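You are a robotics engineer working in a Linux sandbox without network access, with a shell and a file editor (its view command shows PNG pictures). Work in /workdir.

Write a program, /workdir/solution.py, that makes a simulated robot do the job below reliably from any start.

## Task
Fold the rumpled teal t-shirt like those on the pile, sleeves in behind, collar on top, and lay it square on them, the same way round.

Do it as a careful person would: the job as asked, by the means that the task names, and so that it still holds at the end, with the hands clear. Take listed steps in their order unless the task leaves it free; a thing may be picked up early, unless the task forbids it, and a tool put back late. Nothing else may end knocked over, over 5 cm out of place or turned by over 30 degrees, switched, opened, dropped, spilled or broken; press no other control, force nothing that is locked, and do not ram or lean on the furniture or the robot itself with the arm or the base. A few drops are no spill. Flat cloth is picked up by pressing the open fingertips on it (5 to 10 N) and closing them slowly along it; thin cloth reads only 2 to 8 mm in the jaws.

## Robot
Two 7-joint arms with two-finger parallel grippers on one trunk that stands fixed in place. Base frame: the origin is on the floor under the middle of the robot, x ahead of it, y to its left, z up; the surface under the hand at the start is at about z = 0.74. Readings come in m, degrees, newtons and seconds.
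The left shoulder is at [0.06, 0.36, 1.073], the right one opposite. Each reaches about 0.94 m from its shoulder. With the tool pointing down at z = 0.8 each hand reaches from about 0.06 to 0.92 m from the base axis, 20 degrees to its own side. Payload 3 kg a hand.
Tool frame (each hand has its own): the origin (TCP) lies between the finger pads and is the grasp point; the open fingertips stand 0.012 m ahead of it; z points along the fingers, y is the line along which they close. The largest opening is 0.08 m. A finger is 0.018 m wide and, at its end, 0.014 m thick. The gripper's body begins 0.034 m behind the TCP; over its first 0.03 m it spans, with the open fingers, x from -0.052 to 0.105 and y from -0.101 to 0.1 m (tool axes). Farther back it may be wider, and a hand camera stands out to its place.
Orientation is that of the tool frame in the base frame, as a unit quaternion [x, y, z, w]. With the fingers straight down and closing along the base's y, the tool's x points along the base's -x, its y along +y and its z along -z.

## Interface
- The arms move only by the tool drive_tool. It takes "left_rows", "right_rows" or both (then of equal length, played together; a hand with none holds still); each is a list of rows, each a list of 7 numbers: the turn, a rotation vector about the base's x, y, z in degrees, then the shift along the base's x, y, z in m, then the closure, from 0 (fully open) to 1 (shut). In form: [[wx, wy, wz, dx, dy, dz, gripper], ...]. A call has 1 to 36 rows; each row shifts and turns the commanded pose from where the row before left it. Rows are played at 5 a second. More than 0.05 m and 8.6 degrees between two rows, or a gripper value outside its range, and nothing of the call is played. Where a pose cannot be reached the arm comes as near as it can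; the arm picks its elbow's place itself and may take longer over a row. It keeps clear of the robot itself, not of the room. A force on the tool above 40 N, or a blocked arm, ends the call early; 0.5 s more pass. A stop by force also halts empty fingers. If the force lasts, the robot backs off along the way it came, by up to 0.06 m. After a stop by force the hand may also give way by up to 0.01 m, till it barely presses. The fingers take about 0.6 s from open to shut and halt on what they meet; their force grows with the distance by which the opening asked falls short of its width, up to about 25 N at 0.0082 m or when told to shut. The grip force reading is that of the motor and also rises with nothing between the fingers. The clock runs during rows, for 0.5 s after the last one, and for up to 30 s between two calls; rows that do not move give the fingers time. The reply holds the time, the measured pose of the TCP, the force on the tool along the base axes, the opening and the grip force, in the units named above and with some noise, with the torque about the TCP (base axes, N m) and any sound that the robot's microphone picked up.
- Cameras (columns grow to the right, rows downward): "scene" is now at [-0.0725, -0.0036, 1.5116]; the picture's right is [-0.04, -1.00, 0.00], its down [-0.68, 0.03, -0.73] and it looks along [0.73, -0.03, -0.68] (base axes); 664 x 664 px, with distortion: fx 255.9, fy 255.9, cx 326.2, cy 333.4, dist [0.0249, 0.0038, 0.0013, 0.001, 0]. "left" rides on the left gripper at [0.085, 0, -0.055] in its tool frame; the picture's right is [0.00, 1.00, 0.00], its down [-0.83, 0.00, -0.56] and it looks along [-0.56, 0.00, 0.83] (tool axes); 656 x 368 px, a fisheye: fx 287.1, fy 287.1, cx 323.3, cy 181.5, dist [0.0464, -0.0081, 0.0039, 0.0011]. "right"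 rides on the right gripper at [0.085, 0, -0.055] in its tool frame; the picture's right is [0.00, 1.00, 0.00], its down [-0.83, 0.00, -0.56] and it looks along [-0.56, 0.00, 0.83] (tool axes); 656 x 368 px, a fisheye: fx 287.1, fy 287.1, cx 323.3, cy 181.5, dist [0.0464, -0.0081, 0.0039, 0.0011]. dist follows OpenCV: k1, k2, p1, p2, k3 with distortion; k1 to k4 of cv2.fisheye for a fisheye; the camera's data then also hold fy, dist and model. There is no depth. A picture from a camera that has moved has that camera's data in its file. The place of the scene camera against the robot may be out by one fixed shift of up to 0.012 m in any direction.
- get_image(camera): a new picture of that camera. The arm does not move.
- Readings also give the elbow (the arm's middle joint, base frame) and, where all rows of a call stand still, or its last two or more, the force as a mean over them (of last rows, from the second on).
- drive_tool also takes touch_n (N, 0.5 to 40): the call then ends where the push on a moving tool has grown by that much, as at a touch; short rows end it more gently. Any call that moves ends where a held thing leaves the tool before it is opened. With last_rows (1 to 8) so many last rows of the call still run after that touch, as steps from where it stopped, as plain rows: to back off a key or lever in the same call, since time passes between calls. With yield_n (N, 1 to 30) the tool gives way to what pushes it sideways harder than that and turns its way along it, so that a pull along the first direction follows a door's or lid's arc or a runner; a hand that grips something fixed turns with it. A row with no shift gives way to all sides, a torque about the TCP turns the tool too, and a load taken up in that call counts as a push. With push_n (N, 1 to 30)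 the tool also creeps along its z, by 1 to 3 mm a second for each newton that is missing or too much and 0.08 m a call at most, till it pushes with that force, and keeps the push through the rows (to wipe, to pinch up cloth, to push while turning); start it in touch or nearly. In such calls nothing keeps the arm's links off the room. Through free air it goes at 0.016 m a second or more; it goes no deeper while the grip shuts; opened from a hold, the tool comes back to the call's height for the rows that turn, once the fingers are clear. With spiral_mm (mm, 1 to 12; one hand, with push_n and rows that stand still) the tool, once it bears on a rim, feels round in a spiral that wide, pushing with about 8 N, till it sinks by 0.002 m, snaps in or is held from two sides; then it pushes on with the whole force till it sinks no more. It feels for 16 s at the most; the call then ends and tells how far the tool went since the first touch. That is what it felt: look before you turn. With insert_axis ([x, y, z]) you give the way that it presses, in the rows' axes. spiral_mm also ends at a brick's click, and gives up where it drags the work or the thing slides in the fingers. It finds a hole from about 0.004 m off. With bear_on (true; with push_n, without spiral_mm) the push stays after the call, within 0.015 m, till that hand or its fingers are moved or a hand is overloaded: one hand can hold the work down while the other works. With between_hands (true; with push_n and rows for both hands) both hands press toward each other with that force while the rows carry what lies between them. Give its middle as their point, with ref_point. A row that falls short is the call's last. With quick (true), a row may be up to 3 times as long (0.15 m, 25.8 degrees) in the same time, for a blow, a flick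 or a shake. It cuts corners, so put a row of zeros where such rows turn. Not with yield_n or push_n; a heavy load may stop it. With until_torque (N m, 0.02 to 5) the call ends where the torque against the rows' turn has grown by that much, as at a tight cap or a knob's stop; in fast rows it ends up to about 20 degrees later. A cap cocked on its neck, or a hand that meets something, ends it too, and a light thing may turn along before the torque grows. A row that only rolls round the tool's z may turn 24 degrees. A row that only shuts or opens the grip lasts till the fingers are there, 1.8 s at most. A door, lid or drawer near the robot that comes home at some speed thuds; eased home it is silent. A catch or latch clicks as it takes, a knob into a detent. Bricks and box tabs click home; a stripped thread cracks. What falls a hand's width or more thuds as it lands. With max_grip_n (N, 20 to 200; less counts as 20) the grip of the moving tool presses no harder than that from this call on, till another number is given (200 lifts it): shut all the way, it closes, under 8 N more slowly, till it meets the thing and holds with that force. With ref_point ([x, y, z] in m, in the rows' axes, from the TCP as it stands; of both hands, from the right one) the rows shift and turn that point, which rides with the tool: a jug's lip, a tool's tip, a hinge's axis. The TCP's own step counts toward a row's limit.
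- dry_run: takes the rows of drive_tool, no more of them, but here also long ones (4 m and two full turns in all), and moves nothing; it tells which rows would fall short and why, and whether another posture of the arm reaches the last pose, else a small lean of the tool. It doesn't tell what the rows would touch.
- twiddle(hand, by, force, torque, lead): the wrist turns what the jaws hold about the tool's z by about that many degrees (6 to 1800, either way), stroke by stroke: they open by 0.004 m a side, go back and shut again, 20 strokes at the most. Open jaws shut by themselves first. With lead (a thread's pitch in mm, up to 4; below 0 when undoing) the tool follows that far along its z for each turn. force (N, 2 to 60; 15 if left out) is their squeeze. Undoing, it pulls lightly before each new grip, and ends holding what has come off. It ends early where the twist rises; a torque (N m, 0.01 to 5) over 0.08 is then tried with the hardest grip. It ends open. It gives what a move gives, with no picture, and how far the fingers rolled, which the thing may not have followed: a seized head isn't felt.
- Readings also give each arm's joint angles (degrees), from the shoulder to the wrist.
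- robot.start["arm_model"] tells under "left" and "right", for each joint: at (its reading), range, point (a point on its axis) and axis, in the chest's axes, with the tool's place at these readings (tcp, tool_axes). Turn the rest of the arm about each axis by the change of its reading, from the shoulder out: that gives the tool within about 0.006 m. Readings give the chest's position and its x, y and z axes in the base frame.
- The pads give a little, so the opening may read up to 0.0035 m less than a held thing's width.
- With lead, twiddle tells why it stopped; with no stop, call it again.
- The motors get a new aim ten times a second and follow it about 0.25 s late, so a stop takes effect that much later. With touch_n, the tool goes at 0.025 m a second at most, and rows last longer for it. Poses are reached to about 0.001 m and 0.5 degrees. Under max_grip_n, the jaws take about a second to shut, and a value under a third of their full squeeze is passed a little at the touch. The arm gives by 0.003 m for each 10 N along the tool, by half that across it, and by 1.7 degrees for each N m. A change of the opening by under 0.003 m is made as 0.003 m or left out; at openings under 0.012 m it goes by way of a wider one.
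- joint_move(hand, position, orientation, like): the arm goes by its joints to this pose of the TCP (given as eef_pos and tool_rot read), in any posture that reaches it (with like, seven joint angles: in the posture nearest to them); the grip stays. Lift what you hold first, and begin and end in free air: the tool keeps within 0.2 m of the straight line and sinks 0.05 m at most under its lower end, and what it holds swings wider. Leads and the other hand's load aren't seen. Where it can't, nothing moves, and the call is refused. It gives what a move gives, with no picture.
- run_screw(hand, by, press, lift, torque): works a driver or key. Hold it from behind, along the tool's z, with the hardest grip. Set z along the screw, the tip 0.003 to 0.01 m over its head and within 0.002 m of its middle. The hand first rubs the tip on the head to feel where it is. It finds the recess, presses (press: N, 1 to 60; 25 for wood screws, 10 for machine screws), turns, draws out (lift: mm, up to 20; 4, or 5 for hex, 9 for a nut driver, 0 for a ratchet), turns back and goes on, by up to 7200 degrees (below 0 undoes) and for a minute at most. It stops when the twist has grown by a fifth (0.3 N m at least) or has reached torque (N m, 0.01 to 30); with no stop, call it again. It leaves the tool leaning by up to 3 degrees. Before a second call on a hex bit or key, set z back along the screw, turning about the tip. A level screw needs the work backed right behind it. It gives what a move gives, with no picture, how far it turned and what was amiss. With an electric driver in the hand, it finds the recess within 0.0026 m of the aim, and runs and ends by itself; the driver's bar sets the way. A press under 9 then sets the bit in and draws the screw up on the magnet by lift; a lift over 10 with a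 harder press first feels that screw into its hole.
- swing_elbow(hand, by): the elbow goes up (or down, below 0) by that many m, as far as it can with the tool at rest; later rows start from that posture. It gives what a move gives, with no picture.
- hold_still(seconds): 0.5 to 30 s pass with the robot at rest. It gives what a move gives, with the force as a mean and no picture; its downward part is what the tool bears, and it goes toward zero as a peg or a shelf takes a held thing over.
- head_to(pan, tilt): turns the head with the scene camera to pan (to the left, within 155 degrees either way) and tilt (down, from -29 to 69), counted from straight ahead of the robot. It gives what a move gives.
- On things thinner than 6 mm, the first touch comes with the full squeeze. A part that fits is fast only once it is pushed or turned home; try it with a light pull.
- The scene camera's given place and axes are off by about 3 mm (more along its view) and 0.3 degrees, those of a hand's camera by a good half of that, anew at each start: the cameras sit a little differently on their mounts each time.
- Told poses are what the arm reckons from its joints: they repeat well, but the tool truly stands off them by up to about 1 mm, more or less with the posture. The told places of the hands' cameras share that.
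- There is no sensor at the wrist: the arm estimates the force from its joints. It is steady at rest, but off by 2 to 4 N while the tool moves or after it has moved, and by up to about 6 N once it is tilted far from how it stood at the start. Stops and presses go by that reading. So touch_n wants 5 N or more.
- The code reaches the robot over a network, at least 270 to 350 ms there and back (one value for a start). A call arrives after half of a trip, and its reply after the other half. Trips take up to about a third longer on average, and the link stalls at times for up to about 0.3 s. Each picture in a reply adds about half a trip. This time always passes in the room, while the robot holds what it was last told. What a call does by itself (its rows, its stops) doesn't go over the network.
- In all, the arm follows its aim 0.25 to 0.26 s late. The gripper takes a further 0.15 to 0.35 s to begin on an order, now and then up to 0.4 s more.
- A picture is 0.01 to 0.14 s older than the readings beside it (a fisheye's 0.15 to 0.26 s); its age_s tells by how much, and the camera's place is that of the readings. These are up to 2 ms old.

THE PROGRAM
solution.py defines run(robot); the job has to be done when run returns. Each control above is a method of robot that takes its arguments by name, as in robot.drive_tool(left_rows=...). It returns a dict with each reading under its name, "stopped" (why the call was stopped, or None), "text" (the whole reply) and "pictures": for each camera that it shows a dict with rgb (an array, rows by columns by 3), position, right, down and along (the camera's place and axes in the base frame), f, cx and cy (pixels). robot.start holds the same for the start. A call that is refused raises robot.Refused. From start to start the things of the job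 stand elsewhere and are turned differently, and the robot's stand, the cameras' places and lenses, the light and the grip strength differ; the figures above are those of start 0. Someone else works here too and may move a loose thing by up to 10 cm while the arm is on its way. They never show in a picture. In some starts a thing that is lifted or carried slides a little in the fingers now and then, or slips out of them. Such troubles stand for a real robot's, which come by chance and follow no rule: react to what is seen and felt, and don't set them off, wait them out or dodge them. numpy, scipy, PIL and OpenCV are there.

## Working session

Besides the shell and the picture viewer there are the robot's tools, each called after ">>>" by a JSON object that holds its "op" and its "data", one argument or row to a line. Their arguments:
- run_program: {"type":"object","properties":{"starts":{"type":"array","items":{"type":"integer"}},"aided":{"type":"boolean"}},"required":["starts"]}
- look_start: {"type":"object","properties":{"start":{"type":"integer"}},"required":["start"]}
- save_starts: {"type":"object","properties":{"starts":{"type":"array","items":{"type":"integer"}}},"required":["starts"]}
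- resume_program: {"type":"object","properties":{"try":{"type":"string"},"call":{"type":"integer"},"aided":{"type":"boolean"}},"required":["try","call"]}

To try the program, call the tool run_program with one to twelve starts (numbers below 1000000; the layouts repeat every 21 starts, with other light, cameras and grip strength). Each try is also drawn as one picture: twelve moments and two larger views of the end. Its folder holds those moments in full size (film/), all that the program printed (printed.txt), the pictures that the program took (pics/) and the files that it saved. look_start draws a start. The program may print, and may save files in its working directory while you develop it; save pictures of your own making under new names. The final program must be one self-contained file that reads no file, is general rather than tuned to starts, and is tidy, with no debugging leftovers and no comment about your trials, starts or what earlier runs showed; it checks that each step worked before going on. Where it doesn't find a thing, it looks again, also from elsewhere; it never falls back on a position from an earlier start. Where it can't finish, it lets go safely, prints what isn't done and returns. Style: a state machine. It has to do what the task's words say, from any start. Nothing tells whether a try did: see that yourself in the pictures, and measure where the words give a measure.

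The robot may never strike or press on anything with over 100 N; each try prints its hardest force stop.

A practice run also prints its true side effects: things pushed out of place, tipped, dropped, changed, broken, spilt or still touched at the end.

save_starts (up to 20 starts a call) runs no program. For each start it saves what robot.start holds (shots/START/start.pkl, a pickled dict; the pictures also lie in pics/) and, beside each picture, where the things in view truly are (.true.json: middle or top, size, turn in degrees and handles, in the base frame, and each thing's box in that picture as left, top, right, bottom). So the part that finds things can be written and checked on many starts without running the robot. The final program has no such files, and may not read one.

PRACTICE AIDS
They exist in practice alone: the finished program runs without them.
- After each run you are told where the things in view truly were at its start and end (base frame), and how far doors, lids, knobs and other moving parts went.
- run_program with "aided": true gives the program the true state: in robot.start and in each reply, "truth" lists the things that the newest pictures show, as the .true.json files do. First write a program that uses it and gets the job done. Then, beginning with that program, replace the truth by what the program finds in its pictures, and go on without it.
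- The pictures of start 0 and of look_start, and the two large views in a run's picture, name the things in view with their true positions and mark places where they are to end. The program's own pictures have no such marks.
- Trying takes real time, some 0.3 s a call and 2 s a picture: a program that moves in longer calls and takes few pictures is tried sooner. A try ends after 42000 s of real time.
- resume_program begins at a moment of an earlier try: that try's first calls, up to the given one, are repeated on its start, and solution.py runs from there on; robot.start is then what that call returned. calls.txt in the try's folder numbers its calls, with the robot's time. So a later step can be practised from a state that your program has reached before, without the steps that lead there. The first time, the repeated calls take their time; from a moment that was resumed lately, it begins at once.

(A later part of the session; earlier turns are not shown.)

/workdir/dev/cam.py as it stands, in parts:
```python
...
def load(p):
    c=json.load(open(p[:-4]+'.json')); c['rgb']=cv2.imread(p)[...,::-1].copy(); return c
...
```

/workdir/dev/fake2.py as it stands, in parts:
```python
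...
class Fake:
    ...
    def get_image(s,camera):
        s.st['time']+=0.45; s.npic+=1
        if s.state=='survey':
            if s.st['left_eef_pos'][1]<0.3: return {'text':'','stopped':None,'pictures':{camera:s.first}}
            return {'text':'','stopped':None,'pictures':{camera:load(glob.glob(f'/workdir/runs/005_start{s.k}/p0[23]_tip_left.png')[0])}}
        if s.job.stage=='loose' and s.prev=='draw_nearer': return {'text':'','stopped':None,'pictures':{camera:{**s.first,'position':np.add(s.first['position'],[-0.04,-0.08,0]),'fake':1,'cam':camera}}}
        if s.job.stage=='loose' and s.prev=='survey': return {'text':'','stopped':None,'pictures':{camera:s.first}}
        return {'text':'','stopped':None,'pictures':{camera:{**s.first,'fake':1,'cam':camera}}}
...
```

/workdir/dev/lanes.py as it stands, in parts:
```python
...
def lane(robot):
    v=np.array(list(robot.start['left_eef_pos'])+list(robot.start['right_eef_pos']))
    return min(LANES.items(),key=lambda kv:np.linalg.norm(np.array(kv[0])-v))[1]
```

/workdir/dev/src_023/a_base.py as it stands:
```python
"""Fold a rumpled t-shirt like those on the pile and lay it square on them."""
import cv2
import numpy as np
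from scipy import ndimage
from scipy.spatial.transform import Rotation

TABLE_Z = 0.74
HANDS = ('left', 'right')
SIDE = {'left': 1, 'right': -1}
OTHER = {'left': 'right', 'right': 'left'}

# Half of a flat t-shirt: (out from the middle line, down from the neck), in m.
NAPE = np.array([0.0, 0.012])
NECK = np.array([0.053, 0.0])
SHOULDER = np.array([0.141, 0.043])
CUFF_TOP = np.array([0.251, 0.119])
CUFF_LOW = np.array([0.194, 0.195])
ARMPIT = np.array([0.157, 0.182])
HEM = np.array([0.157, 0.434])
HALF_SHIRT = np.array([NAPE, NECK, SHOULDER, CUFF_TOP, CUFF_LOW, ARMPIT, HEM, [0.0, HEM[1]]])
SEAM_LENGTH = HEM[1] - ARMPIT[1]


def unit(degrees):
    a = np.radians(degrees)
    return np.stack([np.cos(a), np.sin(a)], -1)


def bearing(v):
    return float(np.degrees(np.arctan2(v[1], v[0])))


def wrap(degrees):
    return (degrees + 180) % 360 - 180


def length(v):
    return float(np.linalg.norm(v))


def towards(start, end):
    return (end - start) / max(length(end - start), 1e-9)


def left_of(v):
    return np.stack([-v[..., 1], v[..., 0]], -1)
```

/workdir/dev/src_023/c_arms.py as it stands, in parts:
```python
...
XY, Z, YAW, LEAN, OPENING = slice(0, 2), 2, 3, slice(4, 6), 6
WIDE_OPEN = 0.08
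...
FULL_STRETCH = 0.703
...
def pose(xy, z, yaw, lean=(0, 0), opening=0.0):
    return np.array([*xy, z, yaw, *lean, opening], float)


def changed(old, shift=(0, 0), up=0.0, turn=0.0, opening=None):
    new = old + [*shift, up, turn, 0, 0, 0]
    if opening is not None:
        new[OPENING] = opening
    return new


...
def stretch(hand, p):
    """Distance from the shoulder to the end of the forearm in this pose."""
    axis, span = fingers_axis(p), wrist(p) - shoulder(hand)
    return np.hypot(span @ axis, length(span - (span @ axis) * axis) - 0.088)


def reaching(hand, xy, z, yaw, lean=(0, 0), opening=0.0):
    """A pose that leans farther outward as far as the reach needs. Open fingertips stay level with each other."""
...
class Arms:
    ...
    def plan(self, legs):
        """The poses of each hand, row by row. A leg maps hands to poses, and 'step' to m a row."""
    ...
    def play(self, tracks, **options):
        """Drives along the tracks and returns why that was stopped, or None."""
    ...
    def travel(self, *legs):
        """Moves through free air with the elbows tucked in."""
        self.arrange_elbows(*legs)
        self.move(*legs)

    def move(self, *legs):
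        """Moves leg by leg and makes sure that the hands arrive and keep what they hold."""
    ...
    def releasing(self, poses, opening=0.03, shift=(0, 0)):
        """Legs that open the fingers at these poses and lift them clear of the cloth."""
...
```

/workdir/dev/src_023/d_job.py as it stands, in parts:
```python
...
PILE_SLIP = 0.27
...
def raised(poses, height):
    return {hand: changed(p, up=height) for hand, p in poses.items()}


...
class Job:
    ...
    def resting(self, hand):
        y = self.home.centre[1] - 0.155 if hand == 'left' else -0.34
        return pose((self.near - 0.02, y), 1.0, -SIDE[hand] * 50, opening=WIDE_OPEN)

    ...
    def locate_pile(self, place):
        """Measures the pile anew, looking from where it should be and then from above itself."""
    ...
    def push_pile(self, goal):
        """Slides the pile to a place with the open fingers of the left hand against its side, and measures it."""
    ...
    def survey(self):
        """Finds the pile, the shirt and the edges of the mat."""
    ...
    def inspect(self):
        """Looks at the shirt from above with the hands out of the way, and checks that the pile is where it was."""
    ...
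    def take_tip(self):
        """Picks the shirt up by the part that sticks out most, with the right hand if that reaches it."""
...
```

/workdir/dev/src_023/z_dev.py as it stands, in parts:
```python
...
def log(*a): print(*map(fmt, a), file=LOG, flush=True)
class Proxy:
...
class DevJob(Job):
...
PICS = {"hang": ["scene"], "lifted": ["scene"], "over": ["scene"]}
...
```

```bash
cd /workdir/dev; python3 - <<'EOF'
import json
d=json.load(open('/workdir/runs/023_start1/p129_return_pile_left.json'))
for o in d['truth']: print(o)
EOF
cat ../runs/023_start1/calls.txt | sed -n '124,128p' | cut -c1-400; for k in 0 1 2 3 4 5 6 7 8 9 10; do echo "$k $(grep '^push\|^interrupted' ../runs/023_start$k/log.txt | sed -E 's/interrupted stopped in (row [0-9]+).*/\1/' | tr '\n' ';')"; done
```

```text
{'name': 'teal school t-shirt', 'centre': [0.688, 0.296, 0.796], 'corners': [[0.774, 0.194, 0.79], [0.796, 0.379, 0.805], [0.597, 0.375, 0.8], [0.599, 0.205, 0.802]], 'top_z': 0.826, 'own_corners': [[0.794, 0.347, 0.787], [0.777, 0.252, 0.785], [0.726, 0.345, 0.809], [0.738, 0.278, 0.794]], 'lies_open': 0.27, 'neck': [0.793, 0.282, 0.783]}
{'name': 'folded school t-shirt', 'centre': [0.689, 0.293, 0.771], 'size': [0.189, 0.229, 0.021], 'yaw': -86.0, 'tilt': 0, 'foot_top_z': [0.761, 0.782]}
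{'name': 'folded school t-shirt', 'centre': [0.689, 0.294, 0.75], 'size': [0.189, 0.229, 0.021], 'yaw': -86.0, 'tilt': 0, 'foot_top_z': [0.738, 0.762]}
124 324.1 s get_image
125 328.1 s drive_tool
126 332.2 s drive_tool
127 334.3 s drive_tool
128 337.9 s drive_tool
0 push 1 10 [0.798,0.485] [0.692,0.154];push -1 28 [0.667,0.151] [0.798,0.484];
1 push 1 10 [0.748,0.537] [0.665,0.208];push -1 40 [0.643,0.208] [0.748,0.537];row 16;push -1 40 [0.675,0.295] [0.748,0.537];row 19;push -1 40 [0.712,0.415] [0.748,0.537];row 18;
2 push 1 10 [0.749,0.438] [0.665,0.15];push -1 40 [0.645,0.15] [0.748,0.437];row 23;push -1 40 [0.728,0.342] [0.748,0.437];
3 push 1 10 [0.749,0.538] [0.665,0.208];push -1 40 [0.637,0.209] [0.749,0.538];row 16;push -1 40 [0.669,0.289] [0.749,0.538];row 17;push -1 40 [0.692,0.367] [0.749,0.538];row 17;
4 push 1 10 [0.751,0.537] [0.665,0.206];push -1 40 [0.644,0.207] [0.751,0.537];row 20;push -1 40 [0.696,0.361] [0.751,0.537];
5 push 1 10 [0.746,0.488] [0.665,0.156];push -1 40 [0.649,0.157] [0.746,0.488];row 15;push -1 40 [0.668,0.23] [0.746,0.488];row 24;push -1 40 [0.732,0.434] [0.746,0.488];
6 push 1 10 [0.795,0.535] [0.688,0.202];push -1 34 [0.672,0.198] [0.794,0.534];row 26;push -1 40 [0.754,0.426] [0.794,0.534];row 16;push -1 40 [0.787,0.505] [0.794,0.534];
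7 push 1 10 [0.798,0.438] [0.706,0.15];push -1 28 [0.682,0.148] [0.798,0.438];row 21;push -1 40 [0.737,0.306] [0.798,0.438];row 15;push -1 40 [0.765,0.371] [0.798,0.438];
8 push 1 10 [0.748,0.437] [0.665,0.15];push -1 40 [0.648,0.15] [0.749,0.437];row 23;push -1 40 [0.726,0.345] [0.749,0.437];
9 push 1 10 [0.749,0.437] [0.665,0.15];push -1 40 [0.645,0.152] [0.749,0.437];
10 push 1 10 [0.795,0.436] [0.704,0.15];push -1 28 [0.686,0.148] [0.796,0.436];row 19;push -1 40 [0.734,0.268] [0.796,0.436];
```

```bash
cd /workdir/dev; cat > e12.py <<'EOF'
def run(robot):
    k = lane(robot); job = DevJob(Proxy(robot)); job.survey(); arms = job.arms; PICS.clear()
    job.inspect(); job.take_tip(); h = job.lead; a = arms.aim[h]
    end = {h: reaching(h, np.array([job.near + 0.2, job.right + 0.1]), 0.8, a[YAW])}
    arms.move({h: changed(a, up=0.08)}, raised(end, 0.33), end, *arms.releasing(end), {'right': job.resting('right')})
    def truth():
        R = robot.get_image(camera='left'); t = R['truth']; t = t['things'] if isinstance(t, dict) else t
        return [(np.array(o['centre'][:2]) - job.home.centre, o['yaw'] + 90, o.get('tilt')) for o in t if 'folded' in o['name']]
    def back(lean, feel, off, steps):
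        pile, home, goal = job.pile, job.home, job.home.centre
        def beside(centre, box, gap, z, step):
            return {'left': pose(centre - (pile.width / 2 + gap) * box.across, z, bearing(box.axis) - home.flare - 90, lean * box.across, WIDE_OPEN), 'step': step}
        slip = PILE_SLIP * (goal - pile.centre) * [1, 0]; start, end = pile.centre - slip - [off, 0], goal - [off, 0]; low = 0.759; gap = 0.014
        while stretch('left', beside(start, pile, gap + 0.016, 0.86, 0.04)['left']) > FULL_STRETCH - 0.004: lean -= 2
        arms.travel(beside(start, pile, gap + 0.02, 0.89, 0.049)); arms.move(beside(start, pile, gap + 0.016, 0.86, 0.04), beside(start, pile, gap + 0.016, 0.765, 0.025))
        if feel is not None:
            arms.play(arms.plan([beside(start, pile, gap + 0.016, 0.745, 0.004)]), touch_n=6); low = arms.aim['left'][Z] + feel
        log('VARIANT', lean, feel, off, 'low', low)
        legs = [beside(start, pile, gap + 0.016, low, 0.025), beside(start, pile, gap - 0.006, low, 0.006), beside(end, home, gap, low, 0.018)]
        why = None
        if steps:
            tr = arms.plan(legs)['left']
            for i in range(0, len(tr) - 1, 3):
                why = arms.play({'left': tr[i:i + 4]}); log('     F', np.array(arms.reading['left_ft_force']), np.array(arms.reading['left_torque']), arms.reading['left_eef_pos'][2])
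                if why: break
        else: why = arms.play(arms.plan(legs))
        a = arms.aim['left']; arms.move({'left': changed(a, (0, -0.02)), 'step': 0.01}, {'left': changed(a, (0, -0.02), 0.11)})
        job.locate_pile(a[XY] + [0, 0.11]); log('RESULT', lean, feel, off, 'STOP' if why else 'fine', truth())
    V = [(40, None, 0, False), (40, 0.002, 0, False), (28, 0.002, 0.015, False), (20, None, 0.015, False), (40, None, 0, True), (20, 0.002, 0.015, False)]
    for i in range(4):
        try:
            job.push_pile(job.dock); log('FETCHED', truth())
            back(*V[(i + k) % 6])
            for _ in range(3):
                if length(job.pile.centre - job.home.centre) > 0.04: back(16, None, 0, False)
        except Exception as e: log('EXC', traceback.format_exc()); break
EOF
cat src/a_base.py src/b_vision.py src/c_arms.py src/d_job.py src/z_dev.py lanes.py vary.py e12.py > ../solution.py; python3 -m py_compile ../solution.py
```

```text
(no output)
```

>>> {"op": "run_program", "data": {
  "starts": [2,7,9,10],
  "aided": true
}}

```text
start 2: the program ran to its end; ended at 334 s after 151 calls; force stops 1, the hardest at 40 N; side effects: school pile was pushed out of place; picture: runs/024_start2/film.png
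truly, at the start (base frame, m): teal school t-shirt middle [0.709, -0.014, 0.766], its own corners (two of the hem, then the upper outer ends) [[0.724, -0.025, 0.741], [0.707, 0.04, 0.741], [0.695, 0.08, 0.745], [0.753, -0.102, 0.741]], the middle of its top edge [0.739, 0.097, 0.741], 24% lying open; suede brush middle [0.533, -0.425, 0.76], turned 0.0 degrees; folded school t-shirt middle [0.751, 0.437, 0.771], turned -89.0 degrees; label feeder middle [0.744, -0.49, 0.777], turned -90.0 degrees; folded school t-shirt middle [0.749, 0.44, 0.75], turned -91.0 degrees; bootlace box middle [0.583, -0.52, 0.755], turned -5.0 degrees
truly, at the end (base frame, m): teal school t-shirt middle [0.699, -0.183, 0.775], its own corners (two of the hem, then the upper outer ends) [[0.695, -0.277, 0.748], [0.717, -0.137, 0.741], [0.732, -0.101, 0.747], [0.704, -0.226, 0.779]], the middle of its top edge [0.749, -0.2, 0.776], 17% lying open; suede brush middle [0.533, -0.425, 0.76], turned 0.0 degrees; folded school t-shirt middle [0.692, 0.44, 0.771], turned -82.0 degrees; dubbin pot middle [0.483, -0.52, 0.762], turned -80.0 degrees; folded school t-shirt middle [0.689, 0.446, 0.75], turned -83.0 degrees; bootlace box middle [0.583, -0.52, 0.755], turned -5.0 degrees; label feeder middle [0.744, -0.49, 0.777], turned -90.0 degrees; small brown carton left bottom flap middle [0.49, -0.695, 0.748], turned to 0.0 degrees (shut 90.0, open 0.0); small brown carton left wall middle [0.573, -0.695, 0.748], turned to 2.0 degrees (shut 90.0, open 0.0)
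truly, parts that move: small brown carton left bottom flap turns from 90 (shut) to 0 (open) degrees: 0 at the start, 0 to 0 on the way, 0 at the end; small brown carton left wall turns from 90 (shut) to 0 (open) degrees: 2 at the start, 2 to 2 on the way, 2 at the end

start 7: the program ran to its end; ended at 186 s after 86 calls; force stops 1, the hardest at 40 N; side effects: school pile was pushed out of place; school pile is still touched; picture: runs/024_start7/film.png
truly, at the start (base frame, m): teal school t-shirt middle [0.712, -0.005, 0.766], its own corners (two of the hem, then the upper outer ends) [[0.73, -0.011, 0.741], [0.693, 0.045, 0.741], [0.669, 0.08, 0.745], [0.782, -0.075, 0.741]], the middle of its top edge [0.705, 0.11, 0.741], 24% lying open; suede brush middle [0.583, -0.425, 0.76], turned 0.0 degrees; folded school t-shirt middle [0.801, 0.437, 0.771], turned -89.0 degrees; dubbin pot middle [0.533, -0.52, 0.762], turned -80.0 degrees; bootlace box middle [0.633, -0.52, 0.755], turned -5.0 degrees; folded school t-shirt middle [0.799, 0.44, 0.75], turned -91.0 degrees; label feeder middle [0.794, -0.49, 0.777], turned -90.0 degrees
truly, at the end (base frame, m): teal school t-shirt middle [0.739, -0.206, 0.775], its own corners (two of the hem, then the upper outer ends) [[0.757, -0.298, 0.756], [0.743, -0.161, 0.741], [0.736, -0.118, 0.746], [0.755, -0.214, 0.808]], the middle of its top edge [0.787, -0.21, 0.768], 16% lying open; folded school t-shirt middle [0.725, 0.435, 0.767], turned -76.0 degrees; folded school t-shirt middle [0.721, 0.445, 0.75], turned -77.0 degrees; suede brush middle [0.583, -0.425, 0.76], turned 0.0 degrees; dubbin pot middle [0.533, -0.52, 0.762], turned -80.0 degrees; bootlace box middle [0.633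, -0.52, 0.755], turned -5.0 degrees; label feeder middle [0.794, -0.49, 0.777], turned -90.0 degrees; small brown carton left bottom flap middle [0.54, -0.695, 0.748], turned to 0.0 degrees (shut 90.0, open 0.0); small brown carton left wall middle [0.623, -0.695, 0.748], turned to 2.0 degrees (shut 90.0, open 0.0)
truly, parts that move: small brown carton left bottom flap turns from 90 (shut) to 0 (open) degrees: 0 at the start, 0 to 0 on the way, 0 at the end; small brown carton left wall turns from 90 (shut) to 0 (open) degrees: 2 at the start, 2 to 2 on the way, 2 at the end

start 9: the program ran to its end; ended at 314 s after 137 calls; force stops 2, the hardest at 40 N; side effects: none; picture: runs/024_start9/film.png
truly, at the start (base frame, m): teal school t-shirt middle [0.655, 0.017, 0.766], its own corners (two of the hem, then the upper outer ends) [[0.673, 0.013, 0.741], [0.631, 0.065, 0.741], [0.604, 0.097, 0.745], [0.731, -0.046, 0.741]], the middle of its top edge [0.637, 0.131, 0.741], 24% lying open; folded school t-shirt middle [0.751, 0.437, 0.771], turned -89.0 degrees; suede brush middle [0.533, -0.425, 0.76], turned 0.0 degrees; folded school t-shirt middle [0.749, 0.44, 0.75], turned -91.0 degrees; dubbin pot middle [0.483, -0.52, 0.762], turned -80.0 degrees; bootlace box middle [0.583, -0.52, 0.755], turned -5.0 degrees
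truly, at the end (base frame, m): teal school t-shirt middle [0.69, -0.198, 0.775], its own corners (two of the hem, then the upper outer ends) [[0.715, -0.293, 0.743], [0.692, -0.148, 0.741], [0.679, -0.11, 0.747], [0.707, -0.213, 0.793]], the middle of its top edge [0.755, -0.198, 0.746], 17% lying open; suede brush middle [0.533, -0.425, 0.76], turned 0.0 degrees; folded school t-shirt middle [0.742, 0.437, 0.771], turned -90.0 degrees; dubbin pot middle [0.483, -0.52, 0.762], turned -80.0 degrees; folded school t-shirt middle [0.737, 0.438, 0.75], turned -89.0 degrees; bootlace box middle [0.583, -0.52, 0.755], turned -5.0 degrees; label feeder middle [0.744, -0.49, 0.777], turned -90.0 degrees; small brown carton left bottom flap middle [0.49, -0.695, 0.748], turned to 0.0 degrees (shut 90.0, open 0.0); small brown carton left wall middle [0.573, -0.695, 0.748], turned to 2.0 degrees (shut 90.0, open 0.0)
truly, parts that move: small brown carton left bottom flap turns from 90 (shut) to 0 (open) degrees: 0 at the start, 0 to 0 on the way, 0 at the end; small brown carton left wall turns from 90 (shut) to 0 (open) degrees: 2 at the start, 2 to 2 on the way, 2 at the end

start 10: the program ran to its end; ended at 165 s after 78 calls; force stops 1, the hardest at 54 N; side effects: school pile was pushed out of place; school pile is still touched; picture: runs/024_start10/film.png
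truly, at the start (base frame, m): teal school t-shirt middle [0.711, -0.034, 0.766], its own corners (two of the hem, then the upper outer ends) [[0.726, -0.045, 0.741], [0.711, 0.02, 0.741], [0.7, 0.061, 0.745], [0.753, -0.123, 0.741]], the middle of its top edge [0.744, 0.076, 0.741], 24% lying open; suede brush middle [0.583, -0.425, 0.76], turned 0.0 degrees; label feeder middle [0.794, -0.49, 0.777], turned -90.0 degrees; bootlace box middle [0.633, -0.52, 0.755], turned -5.0 degrees; dubbin pot middle [0.533, -0.52, 0.762], turned -80.0 degrees
truly, at the end (base frame, m): teal school t-shirt middle [0.756, -0.179, 0.779], its own corners (two of the hem, then the upper outer ends) [[0.791, -0.249, 0.743], [0.746, -0.15, 0.741], [0.748, -0.1, 0.744], [0.77, -0.206, 0.781]], the middle of its top edge [0.814, -0.204, 0.756], 16% lying open; folded school t-shirt middle [0.719, 0.452, 0.771], turned -73.0 degrees; folded school t-shirt middle [0.715, 0.457, 0.75], turned -74.0 degrees; suede brush middle [0.583, -0.425, 0.76], turned 0.0 degrees; dubbin pot middle [0.533, -0.52, 0.762], turned -80.0 degrees; bootlace box middle [0.633, -0.52, 0.755], turned -5.0 degrees; label feeder middle [0.794, -0.49, 0.777], turned -90.0 degrees; small brown carton left bottom flap middle [0.54, -0.695, 0.748], turned to 0.0 degrees (shut 90.0, open 0.0); small brown carton left wall middle [0.623, -0.695, 0.748], turned to 2.0 degrees (shut 90.0, open 0.0)
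truly, parts that move: small brown carton left bottom flap turns from 90 (shut) to 0 (open) degrees: 0 at the start, 0 to 0 on the way, 0 at the end; small brown carton left wall turns from 90 (shut) to 0 (open) degrees: 2 at the start, 2 to 2 on the way, 2 at the end
```

```bash
cd /workdir; grep "VARIANT\|RESULT\|FETCHED\|EXC\|     F\|stopped" /workdir/runs/024_start*/log.txt | sed 's#/workdir/runs/024_##' | cut -c1-220 | head -150
```

```text
start10/log.txt:FETCHED (([-0.084,-0.288] 7 0) ([-0.082,-0.279] 5 0))
start10/log.txt:VARIANT 28 None 0 low 0.759
start10/log.txt:     F [2.3,0.2,0.9] [0.09,0.15,0.18] 0.7604
start10/log.txt:     F [1.1,2.1,-0.3] [-0.2,0.14,0.06] 0.7602
start10/log.txt:     F [2.8,-1.2,4.0] [-0.06,0.38,0.24] 0.7619
start10/log.txt:     F [2.2,-2.8,6.6] [0.11,0.31,0.26] 0.763
start10/log.txt:     F [1.1,-2.2,5.9] [-0.02,0.46,0.29] 0.7626
start10/log.txt:     F [0.1,-2.6,9.6] [0.05,0.39,0.34] 0.7628
start10/log.txt:     F [0.4,-5.6,10.8] [0.15,0.29,0.25] 0.7642
start10/log.txt:     F [0.6,-4.5,7.9] [0.19,0.42,0.35] 0.7643
start10/log.txt:RESULT 28 None 0 fine (([0.005,-0.002] 3 0) ([0.003,-0.0] 3 0))
start10/log.txt:FETCHED (([-0.082,-0.287] 4 0) ([-0.084,-0.28] 4 0))
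start10/log.txt:VARIANT 20 0.002 0.015 low 0.7573
start10/log.txt:RESULT 20 0.002 0.015 fine (([-0.066,-0.003] 10 0) ([-0.069,0.007] 10 0))
start10/log.txt:VARIANT 16 None 0 low 0.759
start10/log.txt:RESULT 16 None 0 fine (([-0.065,0.001] 11 0) ([-0.069,0.008] 10 0))
start10/log.txt:VARIANT 16 None 0 low 0.759
start10/log.txt:RESULT 16 None 0 fine (([-0.068,0.005] 13 0) ([-0.072,0.013] 12 0))
start10/log.txt:VARIANT 16 None 0 low 0.759
start10/log.txt:RESULT 16 None 0 fine (([-0.077,0.016] 17 0) ([-0.081,0.021] 16 0))
start10/log.txt:   c71 t=164.6 r=814 l[0.67,0.536,0.795] F[-1,1,2] w80.0 r[0.55,-0.34,1.0] F[0,-1,2] w80.0 q [-44,35,48,-83] [1,0,49,-48] ey 0.29  stopped in row 9 (left hand): the force on the tool passed its limit at 5
start10/log.txt:EXC Traceback (most recent call last):
start10/log.txt:    job.push_pile(job.dock); log('FETCHED', truth())
start10/log.txt:    raise Interrupted(stopped)
start10/log.txt:<run_path>.Interrupted: stopped in row 9 (left hand): the force on the tool passed its limit at 54 N (the readings are from after the stop); the commanded pose is now the measured one
start2/log.txt:FETCHED (([-0.078,-0.286] 4 0) ([-0.076,-0.279] 2 0))
start2/log.txt:VARIANT 28 0.002 0.015 low 0.7579
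start2/log.txt:RESULT 28 0.002 0.015 fine (([-0.065,-0.004] 5 0) ([-0.063,0.005] 4 0))
start2/log.txt:VARIANT 16 None 0 low 0.759
start2/log.txt:RESULT 16 None 0 fine (([-0.063,-0.001] 7 0) ([-0.063,0.005] 4 0))
start2/log.txt:VARIANT 16 None 0 low 0.759
start2/log.txt:RESULT 16 None 0 fine (([-0.064,0.002] 8 0) ([-0.064,0.009] 6 0))
start2/log.txt:VARIANT 16 None 0 low 0.759
start2/log.txt:RESULT 16 None 0 fine (([-0.065,0.005] 9 0) ([-0.066,0.013] 7 0))
start2/log.txt:FETCHED (([-0.092,-0.286] 2 0) ([-0.089,-0.281] 1 0))
start2/log.txt:VARIANT 20 None 0.015 low 0.759
start2/log.txt:RESULT 20 None 0.015 fine (([-0.051,-0.004] 4 0) ([-0.049,0.004] 5 0))
start2/log.txt:VARIANT 16 None 0 low 0.759
start2/log.txt:RESULT 16 None 0 fine (([-0.05,-0.001] 5 0) ([-0.048,0.006] 5 0))
start2/log.txt:VARIANT 16 None 0 low 0.759
start2/log.txt:RESULT 16 None 0 fine (([-0.049,0.001] 5 0) ([-0.048,0.008] 5 0))
start2/log.txt:VARIANT 16 None 0 low 0.759
start2/log.txt:RESULT 16 None 0 fine (([-0.049,0.002] 6 0) ([-0.048,0.01] 6 0))
start2/log.txt:FETCHED (([-0.087,-0.285] 1 0) ([-0.084,-0.28] 1 0))
start2/log.txt:VARIANT 40 None 0 low 0.759
start2/log.txt:     F [1.3,-0.4,3.0] [-0.24,-0.21,-0.06] 0.7598
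start2/log.txt:     F [0.5,-1.9,4.0] [-0.17,-0.23,0.04] 0.7602
start2/log.txt:     F [0.2,-5.0,8.8] [-0.07,0.02,0.12] 0.7619
start2/log.txt:     F [0.4,-7.5,11.1] [0.08,0.11,0.11] 0.7626
start2/log.txt:     F [0.3,-6.0,12.4] [-0.25,0.04,0.1] 0.762
start2/log.txt:   c91 t=228.8 r=952 l[0.718,0.247,0.761] F[3,0,2] w79.9 r[0.501,-0.34,0.999] F[-1,-2,2] w79.9 q [-7,-35,65,-49] [2,0,48,-47] ey 0.24  stopped in row 3 (left hand): the force on the tool passed its limit a
start2/log.txt:     F [3.2,0.1,1.6] [-0.19,0.04,0.29] 0.7613
start2/log.txt:RESULT 40 None 0 STOP (([-0.023,-0.086] 2 0) ([-0.024,-0.083] 3 0))
start2/log.txt:VARIANT 16 None 0 low 0.759
start2/log.txt:RESULT 16 None 0 fine (([-0.018,-0.004] -1 0) ([-0.019,-0.002] 1 0))
start2/log.txt:FETCHED (([-0.08,-0.286] 1 0) ([-0.081,-0.281] 1 0))
start2/log.txt:VARIANT 20 0.002 0.015 low 0.7572
start2/log.txt:RESULT 20 0.002 0.015 fine (([-0.057,-0.006] 5 0) ([-0.058,0.002] 5 0))
start2/log.txt:VARIANT 16 None 0 low 0.759
start2/log.txt:RESULT 16 None 0 fine (([-0.055,-0.003] 6 0) ([-0.058,0.003] 5 0))
start2/log.txt:VARIANT 16 None 0 low 0.759
start2/log.txt:RESULT 16 None 0 fine (([-0.056,-0.001] 7 0) ([-0.058,0.006] 6 0))
start2/log.txt:VARIANT 16 None 0 low 0.759
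start2/log.txt:RESULT 16 None 0 fine (([-0.056,0.003] 8 0) ([-0.059,0.009] 7 0))
start7/log.txt:FETCHED (([-0.084,-0.29] 6 0) ([-0.083,-0.282] 4 0))
start7/log.txt:VARIANT 28 0.002 0 low 0.7577
start7/log.txt:RESULT 28 0.002 0 fine (([-0.082,-0.01] 27 0) ([-0.085,-0.01] 25 0))
start7/log.txt:VARIANT 16 None 0 low 0.759
start7/log.txt:RESULT 16 None 0 fine (([-0.085,-0.001] 26 0) ([-0.088,-0.003] 26 0))
start7/log.txt:VARIANT 16 None 0 low 0.759
start7/log.txt:RESULT 16 None 0 fine (([-0.089,0.009] 26 0) ([-0.092,0.007] 26 0))
start7/log.txt:VARIANT 16 None 0 low 0.759
start7/log.txt:RESULT 16 None 0 fine (([-0.093,0.019] 27 0) ([-0.097,0.017] 27 0))
start7/log.txt:FETCHED (([-0.079,-0.287] 0 0) ([-0.078,-0.283] 1 0))
start7/log.txt:VARIANT 28 0.002 0.015 low 0.7577
start7/log.txt:RESULT 28 0.002 0.015 fine (([-0.078,-0.005] 12 0) ([-0.077,0.006] 12 0))
start7/log.txt:VARIANT 16 None 0 low 0.759
start7/log.txt:RESULT 16 None 0 fine (([-0.08,0.0] 13 0) ([-0.079,0.008] 13 0))
start7/log.txt:   c78 t=185.4 r=855 l[0.783,0.34,0.786] F[-2,2,6] w79.9 r[0.552,-0.34,1.0] F[0,1,0] w80.1 q [-39,24,61,-68] [1,0,49,-48] ey 0.25  stopped in row 5 (left hand): the force on the tool passed its limit at 40
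start7/log.txt:EXC Traceback (most recent call last):
start7/log.txt:    raise Interrupted(stopped)
start7/log.txt:<run_path>.Interrupted: stopped in row 5 (left hand): the force on the tool passed its limit at 40 N (the readings are from after the stop); the commanded pose is now the measured one
start9/log.txt:FETCHED (([-0.08,-0.287] 4 0) ([-0.077,-0.28] 2 0))
start9/log.txt:VARIANT 20 None 0.015 low 0.759
start9/log.txt:RESULT 20 None 0.015 fine (([-0.066,-0.003] 5 0) ([-0.064,0.004] 5 0))
start9/log.txt:VARIANT 16 None 0 low 0.759
start9/log.txt:RESULT 16 None 0 fine (([-0.064,-0.0] 7 0) ([-0.064,0.007] 6 0))
start9/log.txt:VARIANT 16 None 0 low 0.759
start9/log.txt:RESULT 16 None 0 fine (([-0.064,0.005] 8 0) ([-0.064,0.012] 7 0))
start9/log.txt:VARIANT 16 None 0 low 0.759
start9/log.txt:RESULT 16 None 0 fine (([-0.064,0.009] 9 0) ([-0.065,0.016] 8 0))
start9/log.txt:FETCHED (([-0.093,-0.286] 1 0) ([-0.092,-0.282] 1 0))
start9/log.txt:VARIANT 40 None 0 low 0.759
start9/log.txt:     F [0.6,-0.2,0.5] [0.1,-0.04,0.16] 0.7595
start9/log.txt:     F [-0.1,-2.7,2.6] [0.05,-0.16,-0.1] 0.7605
start9/log.txt:     F [0.0,-4.4,5.9] [0.25,-0.06,0.0] 0.762
start9/log.txt:     F [-1.0,-5.0,8.7] [0.14,-0.07,-0.04] 0.7625
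start9/log.txt:     F [0.1,-5.0,6.9] [0.26,0.35,0.14] 0.7625
start9/log.txt:   c59 t=150.0 r=775 l[0.71,0.236,0.762] F[0,-1,0] w80.1 r[0.501,-0.341,0.999] F[-1,0,1] w79.8 q [-7,-34,65,-49] [0,0,48,-48] ey 0.24  stopped in row 3 (left hand): the force on the tool passed its limit a
start9/log.txt:     F [0.5,-1.3,0.0] [0.22,0.01,0.03] 0.7619
start9/log.txt:RESULT 40 None 0 STOP (([-0.028,-0.095] 1 0) ([-0.031,-0.093] 3 0))
start9/log.txt:VARIANT 16 None 0 low 0.759
start9/log.txt:RESULT 16 None 0 fine (([-0.025,-0.002] -1 0) ([-0.027,-0.0] 1 0))
start9/log.txt:FETCHED (([-0.083,-0.285] 1 0) ([-0.085,-0.281] 1 0))
start9/log.txt:VARIANT 20 0.002 0.015 low 0.7578
start9/log.txt:RESULT 20 0.002 0.015 fine (([-0.057,-0.004] 5 0) ([-0.059,0.004] 5 0))
start9/log.txt:VARIANT 16 None 0 low 0.759
start9/log.txt:RESULT 16 None 0 fine (([-0.056,-0.001] 7 0) ([-0.059,0.006] 6 0))
start9/log.txt:VARIANT 16 None 0 low 0.759
start9/log.txt:RESULT 16 None 0 fine (([-0.056,0.003] 8 0) ([-0.06,0.009] 7 0))
start9/log.txt:VARIANT 16 None 0 low 0.759
start9/log.txt:RESULT 16 None 0 fine (([-0.058,0.007] 9 0) ([-0.062,0.013] 8 0))
start9/log.txt:FETCHED (([-0.089,-0.286] 1 0) ([-0.09,-0.282] 1 0))
start9/log.txt:VARIANT 40 None 0 low 0.759
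start9/log.txt:   c110 t=289.7 r=1096 l[0.73,0.285,0.762] F[2,0,2] w80.1 r[0.502,-0.341,0.999] F[-1,-1,1] w79.8 q [-8,-35,62,-52] [0,0,48,-48] ey 0.26  stopped in row 21 (left hand): the force on the tool passed its limi
start9/log.txt:RESULT 40 None 0 STOP (([-0.008,-0.046] 2 0) ([-0.013,-0.045] 3 0))
start9/log.txt:VARIANT 16 None 0 low 0.759
start9/log.txt:RESULT 16 None 0 fine (([-0.007,-0.0] 0 0) ([-0.012,0.001] 1 0))
```

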